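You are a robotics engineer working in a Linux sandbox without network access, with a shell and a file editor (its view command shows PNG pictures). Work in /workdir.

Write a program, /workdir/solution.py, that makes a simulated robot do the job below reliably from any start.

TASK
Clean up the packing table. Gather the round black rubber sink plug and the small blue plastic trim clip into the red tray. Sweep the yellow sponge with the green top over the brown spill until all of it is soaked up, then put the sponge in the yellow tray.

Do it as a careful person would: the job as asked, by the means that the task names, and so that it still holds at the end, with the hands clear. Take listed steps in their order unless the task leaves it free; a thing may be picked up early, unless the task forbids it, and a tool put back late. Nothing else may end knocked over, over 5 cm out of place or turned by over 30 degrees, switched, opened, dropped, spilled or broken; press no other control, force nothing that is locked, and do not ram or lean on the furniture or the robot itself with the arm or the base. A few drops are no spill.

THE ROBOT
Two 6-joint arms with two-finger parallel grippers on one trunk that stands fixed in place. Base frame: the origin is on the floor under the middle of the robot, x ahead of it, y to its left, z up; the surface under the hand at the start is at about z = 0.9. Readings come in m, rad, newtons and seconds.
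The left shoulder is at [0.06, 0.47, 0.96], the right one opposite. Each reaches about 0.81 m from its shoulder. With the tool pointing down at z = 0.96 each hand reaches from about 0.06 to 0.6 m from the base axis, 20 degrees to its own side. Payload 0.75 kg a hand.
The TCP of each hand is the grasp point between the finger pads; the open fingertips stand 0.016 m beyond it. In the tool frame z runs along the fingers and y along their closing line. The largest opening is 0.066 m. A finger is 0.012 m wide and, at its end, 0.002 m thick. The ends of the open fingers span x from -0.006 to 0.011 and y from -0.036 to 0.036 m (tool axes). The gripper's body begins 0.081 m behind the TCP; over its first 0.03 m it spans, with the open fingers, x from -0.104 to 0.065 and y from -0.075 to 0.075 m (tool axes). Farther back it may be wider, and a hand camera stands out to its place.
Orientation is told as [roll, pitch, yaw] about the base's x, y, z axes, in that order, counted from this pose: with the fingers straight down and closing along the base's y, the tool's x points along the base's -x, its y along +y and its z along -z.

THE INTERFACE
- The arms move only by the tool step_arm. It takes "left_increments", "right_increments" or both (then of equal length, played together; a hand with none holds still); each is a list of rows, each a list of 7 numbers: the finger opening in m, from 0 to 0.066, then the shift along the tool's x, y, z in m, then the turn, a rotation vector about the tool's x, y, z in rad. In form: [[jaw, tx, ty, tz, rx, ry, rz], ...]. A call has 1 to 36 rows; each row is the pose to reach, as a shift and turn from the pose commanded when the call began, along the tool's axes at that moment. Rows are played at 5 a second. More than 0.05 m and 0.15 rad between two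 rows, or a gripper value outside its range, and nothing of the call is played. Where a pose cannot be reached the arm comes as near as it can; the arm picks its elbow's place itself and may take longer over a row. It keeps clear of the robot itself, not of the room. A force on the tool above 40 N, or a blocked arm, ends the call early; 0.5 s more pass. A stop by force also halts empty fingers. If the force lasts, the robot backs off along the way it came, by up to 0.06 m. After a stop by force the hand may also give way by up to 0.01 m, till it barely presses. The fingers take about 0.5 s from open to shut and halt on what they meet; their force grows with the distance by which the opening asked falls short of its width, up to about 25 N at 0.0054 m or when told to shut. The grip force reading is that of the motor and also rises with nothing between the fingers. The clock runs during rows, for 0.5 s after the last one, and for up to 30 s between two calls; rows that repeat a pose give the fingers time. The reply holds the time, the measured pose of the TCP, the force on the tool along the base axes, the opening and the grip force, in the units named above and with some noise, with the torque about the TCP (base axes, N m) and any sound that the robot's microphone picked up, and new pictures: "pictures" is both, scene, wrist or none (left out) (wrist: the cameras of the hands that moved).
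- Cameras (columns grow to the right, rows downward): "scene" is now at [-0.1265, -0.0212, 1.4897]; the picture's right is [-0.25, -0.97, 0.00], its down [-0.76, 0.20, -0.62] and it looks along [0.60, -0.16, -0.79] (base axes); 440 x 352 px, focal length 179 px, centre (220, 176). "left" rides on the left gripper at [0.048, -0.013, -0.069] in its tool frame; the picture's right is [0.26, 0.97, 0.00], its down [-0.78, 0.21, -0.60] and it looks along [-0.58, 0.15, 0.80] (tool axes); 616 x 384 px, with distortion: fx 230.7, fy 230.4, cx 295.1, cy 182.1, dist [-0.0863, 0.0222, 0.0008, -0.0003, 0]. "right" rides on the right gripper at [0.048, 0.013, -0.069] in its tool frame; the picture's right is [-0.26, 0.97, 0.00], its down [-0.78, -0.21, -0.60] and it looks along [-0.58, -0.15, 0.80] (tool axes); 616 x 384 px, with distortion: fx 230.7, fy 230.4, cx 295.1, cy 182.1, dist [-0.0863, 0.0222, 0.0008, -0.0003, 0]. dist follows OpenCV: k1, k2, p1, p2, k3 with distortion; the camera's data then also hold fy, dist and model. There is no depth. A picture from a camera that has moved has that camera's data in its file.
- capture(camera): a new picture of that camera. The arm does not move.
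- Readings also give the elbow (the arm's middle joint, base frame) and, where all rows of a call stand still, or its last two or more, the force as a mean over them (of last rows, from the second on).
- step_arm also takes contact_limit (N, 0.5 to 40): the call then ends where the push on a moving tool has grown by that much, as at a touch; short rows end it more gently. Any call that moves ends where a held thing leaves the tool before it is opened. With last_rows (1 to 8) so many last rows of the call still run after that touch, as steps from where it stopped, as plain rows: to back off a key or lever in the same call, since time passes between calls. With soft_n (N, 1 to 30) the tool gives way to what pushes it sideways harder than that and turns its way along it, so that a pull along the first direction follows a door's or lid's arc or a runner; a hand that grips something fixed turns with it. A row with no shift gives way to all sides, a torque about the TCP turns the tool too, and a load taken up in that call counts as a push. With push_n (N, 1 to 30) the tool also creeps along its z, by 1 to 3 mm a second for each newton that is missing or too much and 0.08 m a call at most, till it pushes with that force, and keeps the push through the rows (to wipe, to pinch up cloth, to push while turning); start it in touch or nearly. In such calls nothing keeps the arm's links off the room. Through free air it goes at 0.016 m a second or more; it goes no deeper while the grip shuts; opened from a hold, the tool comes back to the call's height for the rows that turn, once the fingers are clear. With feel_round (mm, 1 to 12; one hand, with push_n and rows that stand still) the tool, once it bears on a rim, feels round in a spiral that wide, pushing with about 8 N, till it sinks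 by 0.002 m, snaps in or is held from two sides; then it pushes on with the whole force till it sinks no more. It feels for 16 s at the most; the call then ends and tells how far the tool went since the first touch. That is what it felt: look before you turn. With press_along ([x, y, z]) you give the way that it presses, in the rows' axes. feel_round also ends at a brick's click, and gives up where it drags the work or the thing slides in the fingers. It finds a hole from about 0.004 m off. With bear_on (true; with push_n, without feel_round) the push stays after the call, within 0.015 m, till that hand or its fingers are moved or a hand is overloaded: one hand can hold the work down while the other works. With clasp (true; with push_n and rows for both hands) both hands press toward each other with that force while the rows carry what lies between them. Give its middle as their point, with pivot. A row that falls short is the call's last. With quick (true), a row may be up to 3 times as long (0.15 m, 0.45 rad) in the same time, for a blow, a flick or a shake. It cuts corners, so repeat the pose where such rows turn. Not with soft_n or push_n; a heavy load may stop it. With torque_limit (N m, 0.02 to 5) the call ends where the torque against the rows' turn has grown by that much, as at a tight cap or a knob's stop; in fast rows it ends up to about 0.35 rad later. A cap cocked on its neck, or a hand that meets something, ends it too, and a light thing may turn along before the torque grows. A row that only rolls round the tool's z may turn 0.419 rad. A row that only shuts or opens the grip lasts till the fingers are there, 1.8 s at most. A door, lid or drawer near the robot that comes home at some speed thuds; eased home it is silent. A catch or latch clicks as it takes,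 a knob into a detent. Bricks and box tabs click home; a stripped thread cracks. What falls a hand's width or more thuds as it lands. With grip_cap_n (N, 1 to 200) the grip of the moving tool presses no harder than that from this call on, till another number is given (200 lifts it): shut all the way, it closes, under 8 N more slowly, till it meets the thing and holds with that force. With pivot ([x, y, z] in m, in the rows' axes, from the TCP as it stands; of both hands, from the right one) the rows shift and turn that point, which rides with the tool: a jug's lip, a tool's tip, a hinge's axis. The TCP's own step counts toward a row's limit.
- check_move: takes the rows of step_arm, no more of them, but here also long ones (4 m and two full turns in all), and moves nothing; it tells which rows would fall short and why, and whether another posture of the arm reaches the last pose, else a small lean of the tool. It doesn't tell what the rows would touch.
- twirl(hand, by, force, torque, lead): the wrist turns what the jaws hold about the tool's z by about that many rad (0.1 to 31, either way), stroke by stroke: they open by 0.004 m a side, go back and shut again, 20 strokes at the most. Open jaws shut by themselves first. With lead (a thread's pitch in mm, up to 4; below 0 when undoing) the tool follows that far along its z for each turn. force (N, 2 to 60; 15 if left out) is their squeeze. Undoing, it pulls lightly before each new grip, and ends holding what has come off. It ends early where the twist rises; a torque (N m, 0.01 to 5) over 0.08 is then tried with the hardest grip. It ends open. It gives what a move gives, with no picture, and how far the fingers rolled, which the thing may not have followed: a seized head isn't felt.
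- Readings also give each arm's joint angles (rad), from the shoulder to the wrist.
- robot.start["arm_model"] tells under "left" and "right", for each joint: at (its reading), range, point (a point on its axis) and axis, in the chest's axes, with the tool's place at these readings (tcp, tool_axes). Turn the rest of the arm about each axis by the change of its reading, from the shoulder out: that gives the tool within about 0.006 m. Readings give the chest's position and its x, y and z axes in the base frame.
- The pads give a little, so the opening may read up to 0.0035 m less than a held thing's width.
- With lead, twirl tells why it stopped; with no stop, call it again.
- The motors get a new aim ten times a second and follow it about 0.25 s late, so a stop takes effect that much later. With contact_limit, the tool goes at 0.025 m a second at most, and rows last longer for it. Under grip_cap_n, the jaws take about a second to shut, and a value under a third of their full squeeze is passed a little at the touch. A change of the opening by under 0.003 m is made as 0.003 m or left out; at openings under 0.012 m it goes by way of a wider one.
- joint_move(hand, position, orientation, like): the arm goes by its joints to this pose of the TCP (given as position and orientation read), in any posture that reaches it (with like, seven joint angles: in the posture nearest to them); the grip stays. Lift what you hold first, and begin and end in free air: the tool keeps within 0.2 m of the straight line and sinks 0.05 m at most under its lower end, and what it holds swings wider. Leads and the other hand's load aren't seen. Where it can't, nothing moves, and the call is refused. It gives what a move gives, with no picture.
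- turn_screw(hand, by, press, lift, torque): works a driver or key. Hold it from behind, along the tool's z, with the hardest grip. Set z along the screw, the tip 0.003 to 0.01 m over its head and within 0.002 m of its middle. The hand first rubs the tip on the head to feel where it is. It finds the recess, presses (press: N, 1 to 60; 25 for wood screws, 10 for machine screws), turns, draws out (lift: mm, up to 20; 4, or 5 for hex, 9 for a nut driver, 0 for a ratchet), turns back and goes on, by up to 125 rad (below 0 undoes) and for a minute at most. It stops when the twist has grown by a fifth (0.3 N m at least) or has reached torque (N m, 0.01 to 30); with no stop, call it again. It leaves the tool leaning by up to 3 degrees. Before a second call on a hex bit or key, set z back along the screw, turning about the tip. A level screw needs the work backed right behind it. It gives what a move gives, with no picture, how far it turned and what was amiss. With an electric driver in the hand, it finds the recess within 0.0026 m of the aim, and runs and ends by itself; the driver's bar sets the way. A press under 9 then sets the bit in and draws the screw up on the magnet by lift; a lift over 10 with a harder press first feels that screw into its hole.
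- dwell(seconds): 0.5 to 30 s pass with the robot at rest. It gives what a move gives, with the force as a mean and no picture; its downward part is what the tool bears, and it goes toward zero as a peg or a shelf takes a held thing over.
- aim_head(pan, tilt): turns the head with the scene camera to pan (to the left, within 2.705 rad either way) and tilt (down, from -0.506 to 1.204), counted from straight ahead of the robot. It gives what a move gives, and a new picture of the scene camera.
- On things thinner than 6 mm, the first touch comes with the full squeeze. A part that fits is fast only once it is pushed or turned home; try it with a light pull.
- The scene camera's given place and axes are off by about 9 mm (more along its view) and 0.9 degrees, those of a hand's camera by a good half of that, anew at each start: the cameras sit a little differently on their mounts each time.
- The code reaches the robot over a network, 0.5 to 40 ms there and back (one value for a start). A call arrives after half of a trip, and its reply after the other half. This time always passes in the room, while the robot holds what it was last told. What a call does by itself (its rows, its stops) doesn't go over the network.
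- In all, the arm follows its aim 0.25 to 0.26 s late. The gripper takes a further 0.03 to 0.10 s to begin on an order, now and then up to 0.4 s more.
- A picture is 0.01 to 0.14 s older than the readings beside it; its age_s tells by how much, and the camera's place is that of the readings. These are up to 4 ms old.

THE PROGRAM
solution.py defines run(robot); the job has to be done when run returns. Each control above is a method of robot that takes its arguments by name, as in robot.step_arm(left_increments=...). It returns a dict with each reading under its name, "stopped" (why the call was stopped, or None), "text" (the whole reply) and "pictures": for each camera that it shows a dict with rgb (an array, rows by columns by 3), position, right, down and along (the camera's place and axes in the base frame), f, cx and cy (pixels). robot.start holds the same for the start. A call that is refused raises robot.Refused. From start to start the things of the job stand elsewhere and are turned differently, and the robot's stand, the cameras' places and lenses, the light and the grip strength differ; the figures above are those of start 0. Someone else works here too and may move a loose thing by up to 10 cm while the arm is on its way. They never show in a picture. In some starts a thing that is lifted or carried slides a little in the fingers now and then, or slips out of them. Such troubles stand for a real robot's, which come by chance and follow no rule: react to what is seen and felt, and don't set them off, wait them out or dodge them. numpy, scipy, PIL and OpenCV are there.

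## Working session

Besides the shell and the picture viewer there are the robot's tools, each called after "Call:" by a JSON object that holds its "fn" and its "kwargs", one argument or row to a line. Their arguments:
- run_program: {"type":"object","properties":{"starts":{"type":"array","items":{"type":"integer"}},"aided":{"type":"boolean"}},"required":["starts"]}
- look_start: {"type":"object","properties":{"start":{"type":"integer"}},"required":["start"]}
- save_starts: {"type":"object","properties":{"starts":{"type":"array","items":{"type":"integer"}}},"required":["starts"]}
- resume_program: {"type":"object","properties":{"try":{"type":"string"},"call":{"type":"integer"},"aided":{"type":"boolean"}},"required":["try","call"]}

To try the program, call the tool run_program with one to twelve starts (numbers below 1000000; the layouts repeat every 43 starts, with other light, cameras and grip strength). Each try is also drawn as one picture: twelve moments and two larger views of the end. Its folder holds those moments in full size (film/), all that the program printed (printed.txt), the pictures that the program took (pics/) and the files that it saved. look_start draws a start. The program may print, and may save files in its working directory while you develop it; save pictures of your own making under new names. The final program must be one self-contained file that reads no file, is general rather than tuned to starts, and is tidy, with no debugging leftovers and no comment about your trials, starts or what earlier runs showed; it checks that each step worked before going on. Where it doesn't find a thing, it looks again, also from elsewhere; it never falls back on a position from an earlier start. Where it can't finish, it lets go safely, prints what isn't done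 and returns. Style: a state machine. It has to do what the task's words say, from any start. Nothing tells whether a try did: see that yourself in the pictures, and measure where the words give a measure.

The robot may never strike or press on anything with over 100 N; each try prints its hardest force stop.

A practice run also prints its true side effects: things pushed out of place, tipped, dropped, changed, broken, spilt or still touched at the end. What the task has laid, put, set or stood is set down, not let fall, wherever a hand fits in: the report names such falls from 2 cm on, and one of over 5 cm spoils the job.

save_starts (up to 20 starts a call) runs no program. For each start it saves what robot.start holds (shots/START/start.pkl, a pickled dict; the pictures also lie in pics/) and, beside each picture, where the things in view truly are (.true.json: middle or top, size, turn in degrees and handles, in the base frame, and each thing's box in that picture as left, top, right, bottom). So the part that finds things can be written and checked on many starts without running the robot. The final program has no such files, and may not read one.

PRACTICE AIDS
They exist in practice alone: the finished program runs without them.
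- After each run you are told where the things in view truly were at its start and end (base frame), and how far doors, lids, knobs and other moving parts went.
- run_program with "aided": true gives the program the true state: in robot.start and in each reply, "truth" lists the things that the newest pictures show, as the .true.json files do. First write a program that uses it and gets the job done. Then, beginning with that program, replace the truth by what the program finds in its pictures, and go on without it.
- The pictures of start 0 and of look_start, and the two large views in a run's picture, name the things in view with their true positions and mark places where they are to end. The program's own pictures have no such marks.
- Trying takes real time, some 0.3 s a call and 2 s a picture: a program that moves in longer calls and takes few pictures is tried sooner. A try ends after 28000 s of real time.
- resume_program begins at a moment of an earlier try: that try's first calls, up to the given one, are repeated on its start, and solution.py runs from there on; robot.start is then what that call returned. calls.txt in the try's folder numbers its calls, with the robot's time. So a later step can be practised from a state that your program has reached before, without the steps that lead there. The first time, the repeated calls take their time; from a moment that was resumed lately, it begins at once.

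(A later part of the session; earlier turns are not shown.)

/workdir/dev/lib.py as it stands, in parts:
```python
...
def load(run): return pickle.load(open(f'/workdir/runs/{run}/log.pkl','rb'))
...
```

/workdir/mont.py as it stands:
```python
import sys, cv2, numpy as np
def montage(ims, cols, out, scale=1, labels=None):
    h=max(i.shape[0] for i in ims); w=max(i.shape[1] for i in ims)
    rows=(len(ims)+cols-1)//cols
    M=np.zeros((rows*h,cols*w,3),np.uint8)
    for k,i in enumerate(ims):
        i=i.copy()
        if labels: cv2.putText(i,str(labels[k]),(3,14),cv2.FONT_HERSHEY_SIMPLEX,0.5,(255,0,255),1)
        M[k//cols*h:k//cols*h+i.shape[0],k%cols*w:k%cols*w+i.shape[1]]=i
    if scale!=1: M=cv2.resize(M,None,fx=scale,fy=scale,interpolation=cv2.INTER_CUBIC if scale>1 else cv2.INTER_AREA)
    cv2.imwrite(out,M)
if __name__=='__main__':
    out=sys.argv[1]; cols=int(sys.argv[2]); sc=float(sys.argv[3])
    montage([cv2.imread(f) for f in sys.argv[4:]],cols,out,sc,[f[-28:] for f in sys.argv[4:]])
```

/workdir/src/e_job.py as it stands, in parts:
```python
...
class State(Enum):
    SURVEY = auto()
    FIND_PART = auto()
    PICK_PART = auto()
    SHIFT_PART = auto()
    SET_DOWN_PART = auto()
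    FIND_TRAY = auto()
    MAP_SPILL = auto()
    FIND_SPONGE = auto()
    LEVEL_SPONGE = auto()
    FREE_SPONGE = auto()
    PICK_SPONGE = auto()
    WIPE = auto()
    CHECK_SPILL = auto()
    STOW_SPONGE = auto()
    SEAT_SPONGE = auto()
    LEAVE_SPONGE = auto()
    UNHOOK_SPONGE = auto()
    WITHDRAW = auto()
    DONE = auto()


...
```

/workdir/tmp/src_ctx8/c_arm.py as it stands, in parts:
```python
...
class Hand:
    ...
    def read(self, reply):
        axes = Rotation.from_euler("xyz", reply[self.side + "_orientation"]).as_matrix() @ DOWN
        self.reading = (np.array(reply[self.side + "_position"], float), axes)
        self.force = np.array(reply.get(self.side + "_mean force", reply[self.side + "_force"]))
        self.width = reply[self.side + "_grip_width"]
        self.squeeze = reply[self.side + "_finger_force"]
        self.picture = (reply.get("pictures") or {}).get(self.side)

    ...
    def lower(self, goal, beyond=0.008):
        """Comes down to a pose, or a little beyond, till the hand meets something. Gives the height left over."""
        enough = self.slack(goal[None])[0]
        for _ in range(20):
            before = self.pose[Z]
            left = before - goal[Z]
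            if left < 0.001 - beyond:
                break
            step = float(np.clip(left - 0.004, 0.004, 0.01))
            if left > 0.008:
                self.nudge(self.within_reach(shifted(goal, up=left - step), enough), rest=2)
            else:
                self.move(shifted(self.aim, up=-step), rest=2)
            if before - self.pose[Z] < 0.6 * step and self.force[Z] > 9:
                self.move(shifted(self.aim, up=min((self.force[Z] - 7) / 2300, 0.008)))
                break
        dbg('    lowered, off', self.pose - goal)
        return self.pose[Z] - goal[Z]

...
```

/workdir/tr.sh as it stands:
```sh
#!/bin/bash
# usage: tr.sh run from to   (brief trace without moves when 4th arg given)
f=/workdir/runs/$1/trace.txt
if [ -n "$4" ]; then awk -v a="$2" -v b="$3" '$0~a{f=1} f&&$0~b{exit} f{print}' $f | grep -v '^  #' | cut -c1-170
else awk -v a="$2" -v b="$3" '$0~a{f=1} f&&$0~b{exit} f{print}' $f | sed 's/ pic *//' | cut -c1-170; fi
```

```bash
cd /workdir; for s in 71 114 157 200 243 286; do echo == $s; grep "^STATE\|hands\|lowered\|SETBACK\|choose" runs/062_start$s/trace.txt | awk '/FIND_TRAY/{exit} {print}' | sed 's/STATE //; s/ choose: //; s/lowered, off//; s/  */ /g' | tr '\n' '|' | sed 's/FIND_PART/\nFIND/g' | cut -c1-330; echo; done; grep -B12 -A8 "SETBACK the right arm" runs/062_start71/trace.txt | cut -c1-220
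```

```text
== 71
SURVEY|
FIND| hands right right right right|PICK_PART| slack 0.0262 room 0.0120 cost 0.0057| slack 0.0224 room 0.0120 cost 0.0057|SETBACK the sink plug is not where it was|
FIND| hands right right right right|PICK_PART| slack 0.0219 room 0.0120 cost 0.0093| slack 0.0243 room 0.0120 cost 0.0093| [ 0.0021 0.0012 0.003 0.0179 0.0247 -0.0124]|SET_DOWN_PART| slack 0.0350 room 0.0047 cost -0.0036| [ 0.0024 0.0005 -0.0044 0.007 0.0093 -0.0038]|
FIND|
FIND| hands right left left right|PICK_PART| slack 0.0350 room 0.0810 cost 0.0002| slack 0.0350 room 0.0810 cost 0.0002| [-0.0005 0.0008 0.0034 -0.0109 0.0118 0.0008]|SHIFT_PART| slack 0.0350 room 0.0614 cost 0.0373| [-0.0001 0.0007 0.0004 0.003 0.0002 -0. ]|
FIND| hands right left right right|PICK_PART| slack 0.0349 room 0.0273 cost 0.0109| slack 0.0350 room 0.0310 cost 0.0109| [ 0.0013 0.0023 0.0057 -0.0022 0.0171 -0.0072]|SET_DOWN_PART| slack 0.0350 room 0.0050 cost -0.0130| [ 0.0009 0.0011 -0.0004 0.0034 -0.0013 0.0021]|
FIND|

== 114
SURVEY|
FIND| hands right right right right|PICK_PART| slack 0.0262 room 0.0120 cost 0.0057| slack 0.0220 room 0.0120 cost 0.0057| [ 0.0005 0.0002 0.0019 -0.0056 0.0214 -0.0023]|SET_DOWN_PART| slack 0.0350 room -0.0007 cost -0.0103| [ 0.0017 0.0018 0.0053 0.0044 0.0099 -0.0027]|
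FIND|
FIND| hands right left left right|PICK_PART| slack 0.0350 room 0.0810 cost 0.0002| slack 0.0350 room 0.0810 cost 0.0002| [0.001 0.0003 0.0033 0. 0.0044 0.0009]|SHIFT_PART| slack 0.0266 room 0.0604 cost 0.0399| [ 0.0015 0.0005 0.0006 -0.0026 0.0129 0.009 ]|
FIND| hands right left right right|PICK_PART| slack 0.0345 room 0.0127 cost 0.0132| slack 0.0349 room 0.0167 cost 0.0129| [ 0.0032 0.0019 0.0039 0.0008 0.0159 -0.011 ]|SET_DOWN_PART| slack 0.0350 room 0.0053 cost -0.0128| [ 0.0014 0.0011 0.0006 0.0059 0.0048 -0.0003]|
FIND|

== 157
SURVEY|
FIND| hands right right right right|PICK_PART| slack 0.0245 room 0.0120 cost 0.0057| slack 0.0201 room 0.0120 cost 0.0057| [ 0.0007 0.0004 0.0022 0.0032 0.0132 -0.0053]|SET_DOWN_PART| slack 0.0350 room 0.0018 cost -0.0062| [ 0.0008 0.001 0.0043 0.0031 0.0078 -0.0014]|
FIND|
FIND| hands right left left right|PICK_PART| slack 0.0350 room 0.0810 cost 0.0002| slack 0.0350 room 0.0810 cost 0.0002| [ 0.0004 0.0008 0.0032 -0.004 -0.0012 0.0027]|SHIFT_PART| slack 0.0247 room 0.0597 cost 0.0400| [ 0.0001 -0.0001 0.0005 -0.0029 0.0169 0.002 ]|
FIND| hands right left right right|PICK_PART| slack 0.0350 room 0.0158 cost 0.0140| slack 0.0350 room 0.0345 cost 0.0150| [0.0006 0.0005 0.0041 0.0071 0.011 0.002 ]|SHIFT_PART| slack 0.0350 room 0.0070 cost 0.0218| [ 0.0009 0.0028 0.0003 0.0069 -0.0003 -0.0028]|
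FIND| hands right left right right|PICK_PART| slack 0.0350 room 0.0238 cost 0.0089| slack 0.0349 room 0.0221 cost 0.0091| [ 0.0001 0.0006 0.0036 -0.001 0.0042 -0.0103]|SET_DOWN_PART| slack 0.0350 room 0.0059 cost -0.0135| [ 0.0014 0.0007 0.0037 -0.0012 -0.0005 -0.0039]|
FIND|

== 200
SURVEY|
FIND| hands right right right right|PICK_PART| slack 0.0241 room 0.0120 cost 0.0057| slack 0.0210 room 0.0120 cost 0.0057| [0.0013 0.0018 0.0028 0.0046 0.0268 0.0052]|SET_DOWN_PART| slack 0.0350 room -0.0008 cost -0.0103| [ 0.0024 0.0007 0.0056 0.0051 0.0137 -0.0087]|
FIND|
FIND| hands right left left right|PICK_PART| slack 0.0350 room 0.0810 cost 0.0002| slack 0.0350 room 0.0810 cost 0.0002| [ 0.0001 -0.0004 0.0024 -0.0008 0.0015 0.0014]|SHIFT_PART| slack 0.0350 room 0.0591 cost 0.0407| [0. 0.0001 0.0003 0. 0. 0.002 ]|
FIND| hands right left right right|PICK_PART| slack 0.0350 room 0.0239 cost 0.0112| slack 0.0350 room 0.0209 cost 0.0115| [ 0.0003 0.0021 0.0048 -0.0056 0.0212 -0.0063]|SET_DOWN_PART| slack 0.0350 room 0.0048 cost -0.0137| [ 0.0018 -0.0008 -0.0002 -0.001 0.0095 0.0071]|
FIND|

== 243
SURVEY|
FIND| hands right right right right|PICK_PART| slack 0.0256 room 0.0120 cost 0.0057| slack 0.0209 room 0.0120 cost 0.0057|SETBACK the sink plug is not where it was|
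FIND| hands right right right right|PICK_PART| slack 0.0181 room 0.0095 cost 0.0095| slack 0.0242 room 0.0069 cost 0.0097| [ 0.0008 -0.0001 0.0014 0.0144 0.024 -0.011 ]|SET_DOWN_PART| slack 0.0350 room 0.0052 cost -0.0030| [-0.0004 -0. 0. 0.0013 0.0078 -0.002 ]|
FIND|
FIND| hands right left left right|PICK_PART| slack 0.0350 room 0.0810 cost 0.0002| slack 0.0350 room 0.0810 cost 0.0002| [ 0.0007 0.0002 0.0017 -0.0092 0.0049 0.0002]|SHIFT_PART| slack 0.0273 room 0.0590 cost 0.0402| [ 0.0015 -0.001 0.0004 -0.0018 0.0159 0.003 ]|
FIND| hands right left right right|PICK_PART| slack 0.0350 room 0.0315 cost 0.0147| slack 0.0349 room 0.0117 cost 0.0132| [ 0.0023 0.0009 0.0053 0.0016 0.0194 -0.01 ]|SET_DOWN_PART| slack 0.0350 room 0.0046 cost -0.0120| [ 0.0007 0.0005 -0.0013 -0.0038 0.0092 0.0112]|
FIND|

== 286
SURVEY|
FIND| hands right right right right|PICK_PART| slack 0.0281 room 0.0120 cost 0.0057| slack 0.0225 room 0.0120 cost 0.0057| [-0.001 0.0002 0.0026 0.0026 0.0027 -0.0008]|SET_DOWN_PART| slack 0.0350 room -0.0007 cost -0.0102| [ 0.0012 0.002 0.0057 0.0057 0.0116 -0.0023]|
FIND|
FIND| hands right left left right|PICK_PART| slack 0.0350 room 0.0810 cost 0.0002| slack 0.0350 room 0.0810 cost 0.0002| [-0.0002 -0.0006 0.0029 -0.0038 -0.0007 0.0063]|SHIFT_PART| slack 0.0350 room 0.0594 cost 0.0342| [-0.0003 -0.0001 0. 0.0011 -0.003 -0.001 ]|
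FIND| hands right left right right|PICK_PART| slack 0.0350 room 0.0268 cost 0.0110| slack 0.0350 room 0.0268 cost 0.0110| [ 0.0014 0.001 0.0035 -0.0074 0.0201 -0.0074]|SET_DOWN_PART| slack 0.0350 room 0.0050 cost -0.0138| [ 0.0007 0.0001 -0.0016 -0.0012 0.0059 0.0042]|
FIND|

  #142 r t=285.6 n=10 p=[0.4252, -0.3042, 0.9236] o=[0.049, -0.466, 0.92] F=[14.8, 7.6, 4.1] w=0.0566 ff=2.0 pic   
  #143 r t=286.6 n=2 p=[0.4163, -0.3015, 0.9236] o=[0.04, -0.466, 0.916] F=[17.0, 0.6, 7.0] w=0.057 ff=3.8 pic   
  #144 r t=289.2 n=8 p=[0.4401, -0.2588, 0.9233] o=[0.045, -0.457, 0.913] F=[-12.7, -8.4, 3.5] w=0.0559 ff=3.3 pic   
  #145 r t=291.4 n=8 p=[0.4131, -0.2956, 0.9236] o=[0.042, -0.468, 0.923] F=[13.8, 9.5, 3.7] w=0.0559 ff=2.6 pic   
  #146 r t=292.3 n=2 p=[0.4035, -0.2932, 0.9233] o=[0.037, -0.464, 0.916] F=[17.1, 0.2, 6.7] w=0.0563 ff=4.3 pic   
  #147 r t=294.1 n=6 p=[0.418, -0.2623, 0.9231] o=[0.045, -0.457, 0.907] F=[-13.0, -8.7, 4.3] w=0.0559 ff=2.4 pic   
  #148 r t=295.8 n=6 p=[0.4005, -0.284, 0.9233] o=[0.04, -0.468, 0.925] F=[14.5, 8.6, 6.0] w=0.056 ff=3.0 pic   
  #149 r t=296.8 n=2 p=[0.389, -0.2811, 0.9231] o=[0.033, -0.466, 0.918] F=[15.7, 1.4, 6.8] w=0.0563 ff=3.6 pic   
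  #150 r t=298.7 n=7 p=[0.4069, -0.25, 0.9234] o=[0.046, -0.457, 0.909] F=[-14.5, -8.9, 4.0] w=0.0559 ff=3.2 pic   
  #151 r t=300.6 n=7 p=[0.3879, -0.275, 0.9234] o=[0.041, -0.473, 0.925] F=[13.7, 10.1, 6.0] w=0.056 ff=3.4 pic   
  #152 r t=301.6 n=2 p=[0.3787, -0.2729, 0.9231] o=[0.038, -0.468, 0.916] F=[17.1, 3.0, 7.7] w=0.0564 ff=4.3 pic   
  #153 r t=303.5 n=7 p=[0.3925, -0.2455, 0.9233] o=[0.047, -0.456, 0.906] F=[10.3, 7.0, 5.1] w=0.0559 ff=3.4 pic  stopped in row 7 (right hand): the force on the tool passed its limit at 40 N (the readings are from after
SETBACK the right arm was stopped on its way
  #154 r t=304.6 n=3 p=[0.3879, -0.2486, 0.9652] o=[0.059, -0.431, 0.902] F=[-0.1, 0.2, -11.8] w=0.056 ff=3.2 pic   
STATE WIPE
    choose: slack 0.0350 room 0.0000 cost -0.0196
  #155 r t=306.9 n=8 p=[0.42, -0.31, 0.9583] o=[0.04, -0.46, 0.915] F=[2.2, 1.2, 6.5] w=0.056 ff=3.7 pic   
  #156 r t=307.9 n=2 p=[0.4222, -0.309, 0.9341] o=[0.051, -0.45, 0.913] F=[1.5, 1.1, 6.6] w=0.056 ff=3.0 pic   
  #157 r t=308.8 n=2 p=[0.421, -0.311, 0.9272] o=[0.045, -0.46, 0.911] F=[2.5, 1.4, 6.6] w=0.056 ff=3.5 pic   
  #158 r t=311.4 n=10 p=[0.4579, -0.2608, 0.9242] o=[0.047, -0.459, 0.904] F=[-15.2, -6.5, 0.5] w=0.056 ff=3.3 pic   
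  #159 r t=313.9 n=10 p=[0.4228, -0.3069, 0.9236] o=[0.045, -0.466, 0.915] F=[15.1, 7.3, 5.5] w=0.056 ff=2.5 pic   
```

```bash
cd /workdir; for s in 114 286 157; do echo == $s; grep "^STATE\|see red" runs/062_start$s/trace.txt | cut -c1-44 | uniq | tr '\n' '|' | sed 's/STATE //g; s/see red tray//g; s/  */ /g'; echo; done; python3 - <<'EOF'
exec(open('/workdir/dev/lib.py').read())
L=load('062_start71')
print(L[153][2]['text'])
print(np.array(L[153][1]['right_increments']))
EOF
```

```text
== 114
SURVEY|FIND_PART| [ 0.4937 -0.1366 0.1293] | [ 0.4899 -0.1388 1.696 ] |PICK_PART|SET_DOWN_PART| [ 0.4833 -0.1366 1.6731] |FIND_PART| [ 0.4882 -0.1364 0.0845] |FIND_PART| [ 0.4868 -0.1371 0.0831] | [ 0.4854 -0.1346 1.6291] |PICK_PART|SHIFT_PART|FIND_PART| [ 0.4868 -0.1371 1.6528] | [ 0.4845 -0.1373 1.654 ] |PICK_PART|SET_DOWN_PART| [ 0.4774 -0.1339 0.064 ] |FIND_PART| [ 0.4873 -0.1341 1.6549] |FIND_TRAY|MAP_SPILL| [ 0.4903 -0.1284 1.6373] | [ 0.4825 -0.1235 1.6314] |FIND_SPONGE|PICK_SPONGE|WIPE|CHECK_SPILL| [ 0.4949 -0.122 0.0359] |STOW_SPONGE|SEAT_SPONGE|LEAVE_SPONGE|UNHOOK_SPONGE|LEAVE_SPONGE|FIND_SPONGE|WITHDRAW|
== 286
SURVEY|FIND_PART| [ 0.4968 -0.1352 0.1378] | [ 0.4872 -0.1385 0.1294] |PICK_PART|SET_DOWN_PART| [ 0.4821 -0.1373 1.6811] |FIND_PART| [ 0.4878 -0.1364 0.1036] |FIND_PART| [ 0.4862 -0.1369 0.1028] | [ 0.4871 -0.1356 1.647 ] |PICK_PART|SHIFT_PART|FIND_PART| [ 0.4845 -0.1369 0.103 ] | [ 0.4843 -0.1368 0.1019] |PICK_PART|SET_DOWN_PART| [ 0.4786 -0.1339 1.6582] |FIND_PART| [ 0.4829 -0.1404 1.6664] |FIND_TRAY|MAP_SPILL| [ 0.4894 -0.1359 1.625 ] | [ 0.4796 -0.1309 1.6478] |FIND_SPONGE|PICK_SPONGE|WIPE|CHECK_SPILL| [ 0.5121 -0.1204 0.2755] |STOW_SPONGE|SEAT_SPONGE|LEAVE_SPONGE|FIND_SPONGE|WITHDRAW|
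== 157
SURVEY|FIND_PART| [ 0.493 -0.1367 0.13 ] | [ 0.4885 -0.1381 1.7013] |PICK_PART|SET_DOWN_PART| [ 0.4833 -0.1359 1.6778] |FIND_PART| [ 0.4972 -0.1393 1.6919] |FIND_PART| [ 0.4931 -0.1403 0.1214] | [ 0.4948 -0.1378 0.0978] |PICK_PART|SHIFT_PART|FIND_PART| [ 0.4921 -0.1403 0.1214] | [ 0.491 -0.1407 0.1178] |PICK_PART|SHIFT_PART|FIND_PART| [ 0.4921 -0.1399 0.1174] | [ 0.4908 -0.1405 0.1162] |PICK_PART|SET_DOWN_PART| [ 0.4845 -0.1368 1.6731] |FIND_PART| [ 0.4868 -0.1403 1.6736] |FIND_TRAY|MAP_SPILL| [ 0.4929 -0.1369 0.0661] | [ 0.4825 -0.1311 1.6589] |FIND_SPONGE|PICK_SPONGE|WIPE|CHECK_SPILL| [ 0.4953 -0.1264 0.0547] |STOW_SPONGE|SEAT_SPONGE|LEAVE_SPONGE|FIND_SPONGE|WITHDRAW|
t: 303.5
left_position: [0.3314, 0.2706, 1.092]
left_orientation: [-0.042, 0.026, -1.0]
left_force: [2.8, -0.9, 2.2]
left_torque: [0.14, 0.33, -0.03]
left_grip_width: 0.0659
left_finger_force: 0.1
left_joint angles: [0.616, -0.044, 0.0, 1.517, 0.03, 1.71, -0.38]
left_elbow: [0.0981, 0.4431, 1.2619]
right_position: [0.3925, -0.2455, 0.9233]
right_orientation: [0.047, -0.456, 0.906]
right_force: [10.3, 7.0, 5.1]
right_torque: [-0.19, 0.28, 0.13]
right_grip_width: 0.0559
right_finger_force: 3.4
right_joint angles: [0.482, 0.024, 0.0, 2.094, 0.375, 0.658, -0.691]
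right_elbow: [0.119, -0.4391, 1.2581]
right joints allow a turn about the tool's z of: [3.665, -2.269]
chest position: [-0.0001, 0.0001, 0.9599]
chest axes: [[1.0, 0.0, 0.0001], [0.0, 1.0, 0.0], [-0.0001, 0.0, 1.0]]
head pan, tilt: [0.0, 0.801]
stops so far: 1, the hardest at 40 N
stopped in row 7 (right hand): the force on the tool passed its limit at 40 N (the readings are from after the stop); the commanded pose is now the measured one
[[ 0.046  -0.0068 -0.      0.0033  0.      0.     -0.    ]
 [ 0.046  -0.0135 -0.      0.0065 -0.     -0.     -0.    ]
 [ 0.046  -0.0203 -0.      0.0098  0.     -0.     -0.    ]
 [ 0.046  -0.027  -0.      0.013   0.      0.     -0.    ]
 [ 0.046  -0.0338 -0.      0.0163  0.     -0.     -0.    ]
 [ 0.046  -0.0405 -0.      0.0196  0.      0.      0.    ]
 [ 0.046  -0.0405 -0.      0.0196  0.      0.      0.    ]]
```

```bash
cd /workdir; python3 - <<'EOF'
from PIL import Image
import glob
fs=sorted(glob.glob('/workdir/runs/062_start71/film/*.png')); print(fs)
fs=[f for f in fs if 255<int(f.split('_')[-1][:-5])<345]
ps=sorted(glob.glob('/workdir/runs/062_start71/pics/*.png')); print([p.split('/')[-1] for p in ps][-14:])
im=Image.new('RGB',(1320,704))
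for i,f in enumerate(fs[:2]):
    a=Image.open(f); w,h=a.size; im.paste(a.crop((int(w*.4),int(h*.25),w,int(h*.7))).resize((660,396)),(660*i,0))
im.crop((0,0,1320,396)).save('/workdir/tmp/a.png')
EOF
```

```text
['/workdir/runs/062_start71/film/00_0s.png', '/workdir/runs/062_start71/film/01_21s.png', '/workdir/runs/062_start71/film/02_40s.png', '/workdir/runs/062_start71/film/03_65s.png', '/workdir/runs/062_start71/film/04_91s.png', '/workdir/runs/062_start71/film/05_110s.png', '/workdir/runs/062_start71/film/06_142s.png', '/workdir/runs/062_start71/film/07_169s.png', '/workdir/runs/062_start71/film/08_218s.png', '/workdir/runs/062_start71/film/09_272s.png', '/workdir/runs/062_start71/film/10_320s.png', '/workdir/runs/062_start71/film/11_397s.png']
['159_right.png', '160_right.png', '161_right.png', '162_right.png', '166_right.png', '207_right.png', '209_left.png', '211_left.png', '212_right.png', '213_left.png', '224_right.png', '237_right.png', '240_right.png', '242_right.png']
```

View /workdir/tmp/a.png

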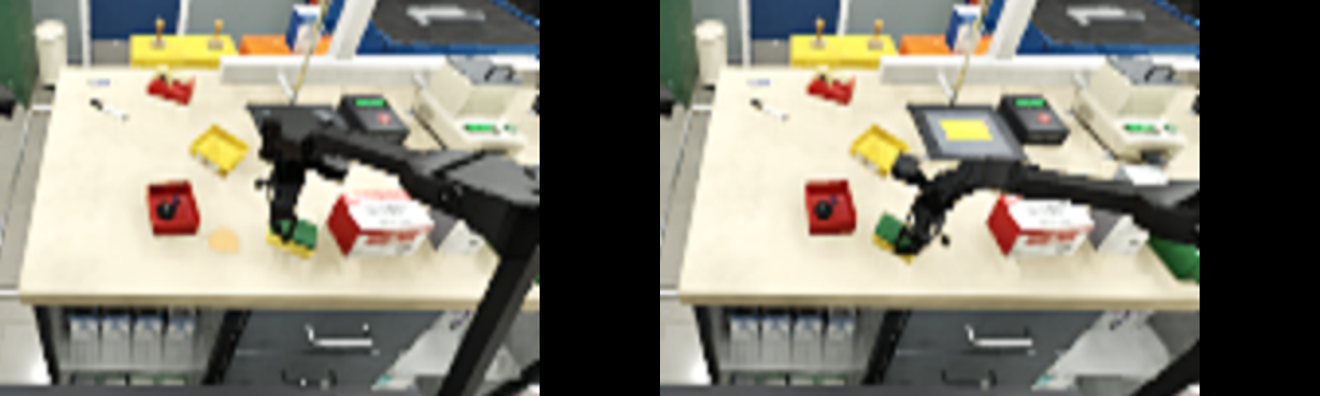

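```bash
cd /workdir; ./tr.sh 062_start286 'STATE MAP_SPILL' 'STATE STOW' | grep -v "see sponge\|fit sponge\|slide\|calibrate" | awk '/STATE PICK_SPONGE/{s=1} /ahead/{s=0} !s{print}' | cut -c1-140; python3 dev/truth.py 062_start286 128 160 "parts tray" 2>&1 | head -20; cat dev/truth.py
```

```text
STATE MAP_SPILL
  #105 l t=203.9 n=13 p=[0.2213, 0.4672, 1.1152] o=[-0.061, 0.035, -0.502] F=[9.91, -0.93, 6.45] w=0.066 ff=0.0
  #106 r t=208.8 n=22 p=[0.2206, -0.4713, 1.1426] o=[0.054, -0.035, 0.492] F=[7.53, 0.61, 7.12] w=0.066 ff=0.1
  #107 aim_head {'pan': 0.0, 'tilt': 0.8}
    spill None [ 0.4066 -0.2578] [0.054 0.066] 727
  #108 l t=215.9 n=27 p=[0.351, -0.136, 1.009] o=[-0.082, -0.768, -1.063] F=[-8.1, 15.5, -0.1] w=0.066 ff=0.1
    fit red tray [ 0.4894 -0.1359  1.625 ] err [-1.8  1. ] -0.0016 match 0.72 misfit 0.51 shown 0.87 belied 0.01
    see red tray  [ 0.4894 -0.1359  1.625 ] twist [ 0.2 -2.7 -0. ] rise 0.0035
    spill left [ 0.4289 -0.2575] [0.06 0.07] 762
  #109 l t=220.4 n=19 p=[0.3341, 0.2655, 1.0877] o=[-0.042, 0.042, -1.0] F=[11.3, -9.46, 3.6] w=0.066 ff=0.1
  #110 r t=223.5 n=13 p=[0.4144, -0.2678, 1.0682] o=[0.051, -0.026, 0.515] F=[-13.13, -8.0, -7.68] w=0.066 ff=0.1
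    fit red tray [ 0.4796 -0.1309  1.6478] err [ 0.1 -0.8] 0.0049 match 0.54 misfit 0.23 shown 0.40 belied 0.01
    see red tray  [ 0.4796 -0.1309  1.6478] twist [-3.3 -0.7  0.1] rise 0.0036
    spill right [ 0.4199 -0.2562] [0.064 0.074] 939
STATE FIND_SPONGE
  #111 r t=226.0 n=9 p=[0.3882, -0.3925, 1.0786] o=[0.058, 0.009, 0.231] F=[15.28, 3.66, 6.03] w=0.066 ff=0.1
    lie [ 0.4208 -0.3881  0.9334] [ 0.0086 -0.0268] tilt 1.6
    carton [ 0.4182 -0.6039  1.5708] [ 0.4392 -0.5998  1.6318] 0.93
    choose: slack 0.0350 room 0.0539 cost 0.0047
    ahead 0.007088153135267908 0.021190808008575215
  #128 r t=250.5 n=3 p=[0.4065, -0.3892, 0.9453] o=[-0.054, -0.38, -2.01] F=[-1.8, -1.3, -10.2] w=0.0566 ff=2.9
STATE WIPE
    choose: slack 0.0350 room 0.0000 cost -0.0194
  #129 r t=255.8 n=23 p=[0.3817, -0.2821, 0.9577] o=[0.074, -0.407, -0.093] F=[1.5, 2.1, 6.7] w=0.0566 ff=2.4
  #130 r t=256.8 n=2 p=[0.3816, -0.2845, 0.9355] o=[0.072, -0.402, -0.091] F=[0.2, 0.8, 4.9] w=0.0566 ff=2.2
  #131 r t=257.7 n=2 p=[0.383, -0.2846, 0.9292] o=[0.072, -0.407, -0.096] F=[2.6, 0.9, 8.6] w=0.0566 ff=3.0
  #132 r t=260.0 n=9 p=[0.4387, -0.2871, 0.9258] o=[0.07, -0.405, -0.091] F=[-13.6, -6.6, 2.1] w=0.0566 ff=2.9
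  #133 r t=262.3 n=9 p=[0.3871, -0.2848, 0.9227] o=[0.059, -0.402, -0.091] F=[13.8, 7.1, 4.6] w=0.0566 ff=2.6
  #134 r t=263.3 n=2 p=[0.3833, -0.2712, 0.9245] o=[0.067, -0.403, -0.093] F=[-8.7, -10.9, -0.5] w=0.0566 ff=3.0
  #135 r t=265.6 n=9 p=[0.4401, -0.2717, 0.9248] o=[0.072, -0.405, -0.092] F=[-13.6, -7.1, 0.2] w=0.0566 ff=2.7
  #136 r t=267.9 n=9 p=[0.3884, -0.2681, 0.9214] o=[0.062, -0.405, -0.092] F=[13.4, 8.4, 4.2] w=0.0566 ff=2.5
  #137 r t=268.9 n=2 p=[0.3837, -0.2553, 0.9237] o=[0.066, -0.404, -0.094] F=[-9.3, -11.5, -0.7] w=0.0566 ff=2.4
  #138 r t=271.2 n=9 p=[0.4416, -0.2552, 0.9236] o=[0.072, -0.403, -0.093] F=[-13.5, -7.8, 0.6] w=0.0566 ff=2.8
  #139 r t=273.5 n=9 p=[0.388, -0.2521, 0.9213] o=[0.063, -0.405, -0.093] F=[13.7, 7.8, 4.0] w=0.0566 ff=2.5
  #140 r t=274.4 n=2 p=[0.384, -0.238, 0.9233] o=[0.067, -0.403, -0.094] F=[-9.3, -11.3, -1.6] w=0.0566 ff=2.9
  #141 r t=276.8 n=9 p=[0.4409, -0.2397, 0.9241] o=[0.068, -0.403, -0.091] F=[-13.6, -9.1, -0.8] w=0.0566 ff=2.3
  #142 r t=279.1 n=9 p=[0.3891, -0.2368, 0.9216] o=[0.059, -0.401, -0.092] F=[13.1, 8.4, 3.1] w=0.0566 ff=2.4
  #143 r t=280.0 n=2 p=[0.4056, -0.2234, 0.9253] o=[0.066, -0.401, -0.092] F=[-11.4, -10.0, -1.8] w=0.0566 ff=2.4
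  #144 r t=281.0 n=2 p=[0.4058, -0.2232, 0.9255] o=[0.066, -0.401, -0.092] F=[-11.76, -9.67, -1.61] w=0.0566 ff=2.5
  #145 r t=281.9 n=2 p=[0.4066, -0.2232, 0.9245] o=[0.065, -0.401, -0.092] F=[-12.2, -9.1, -0.3] w=0.0566 ff=2.3
  #146 r t=283.0 n=3 p=[0.4064, -0.2235, 0.9511] o=[0.038, -0.377, -0.082] F=[-1.2, 0.5, -10.6] w=0.0566 ff=2.8
STATE CHECK_SPILL
    choose: slack 0.0350 room 0.0226 cost 0.0000
  #147 r t=286.0 n=12 p=[0.4315, -0.4273, 0.9933] o=[0.071, -0.394, 0.086] F=[13.15, 1.9, 0.8] w=0.0566 ff=3.0
    ahead 0.008076704239780332 0.0432591078280541
  #148 l t=289.9 n=17 p=[0.3671, -0.1324, 1.0042] o=[-0.04, -0.782, -1.07] F=[-10.8, 21.2, -3.2] w=0.066 ff=0.1
    fit red tray [ 0.5121 -0.1204  0.2755] err [-0.4 -0.4] -0.0019 match 0.63 misfit 0.23 shown 0.89 belied 0.02
    see red tray  [ 0.5121 -0.1204  0.2755] twist [-0.1 -3.2  0. ] rise 0.0016
    remains 0 
  #149 l t=294.4 n=19 p=[0.3313, 0.2652, 1.0907] o=[-0.042, 0.052, -1.003] F=[10.99, -8.72, 2.99] w=0.066 ff=0.2
128 [([0.478, -0.139, 0.92], 94.0, 0, None), ([0.676, -0.3, 0.915], -136.0, 0, None)]
141 [([0.493, -0.133, 0.92], 103.0, 0, None), ([0.676, -0.3, 0.915], -136.0, 0, None)]
142 [([0.494, -0.133, 0.92], 103.0, 0, None), ([0.676, -0.3, 0.915], -136.0, 0, None)]
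143 [([0.5, -0.125, 0.92], 106.0, 0, None), ([0.676, -0.3, 0.915], -136.0, 0, None)]
145 [([0.5, -0.124, 0.92], 106.0, 0, None), ([0.676, -0.3, 0.915], -136.0, 0, None)]
import pickle,sys
log=pickle.load(open(f'/workdir/runs/{sys.argv[1]}/log.pkl','rb')); lo,hi=int(sys.argv[2]),int(sys.argv[3]); name=sys.argv[4]; last=None
for i,(n,k,r) in list(enumerate(log))[lo:hi+1]:
    t=[(t['centre'],t.get('yaw'),t.get('tilt'),t.get('top_z')) for t in r.get('truth',[]) if name in t['name']]
    if t!=last: print(i,t)
    last=t
```

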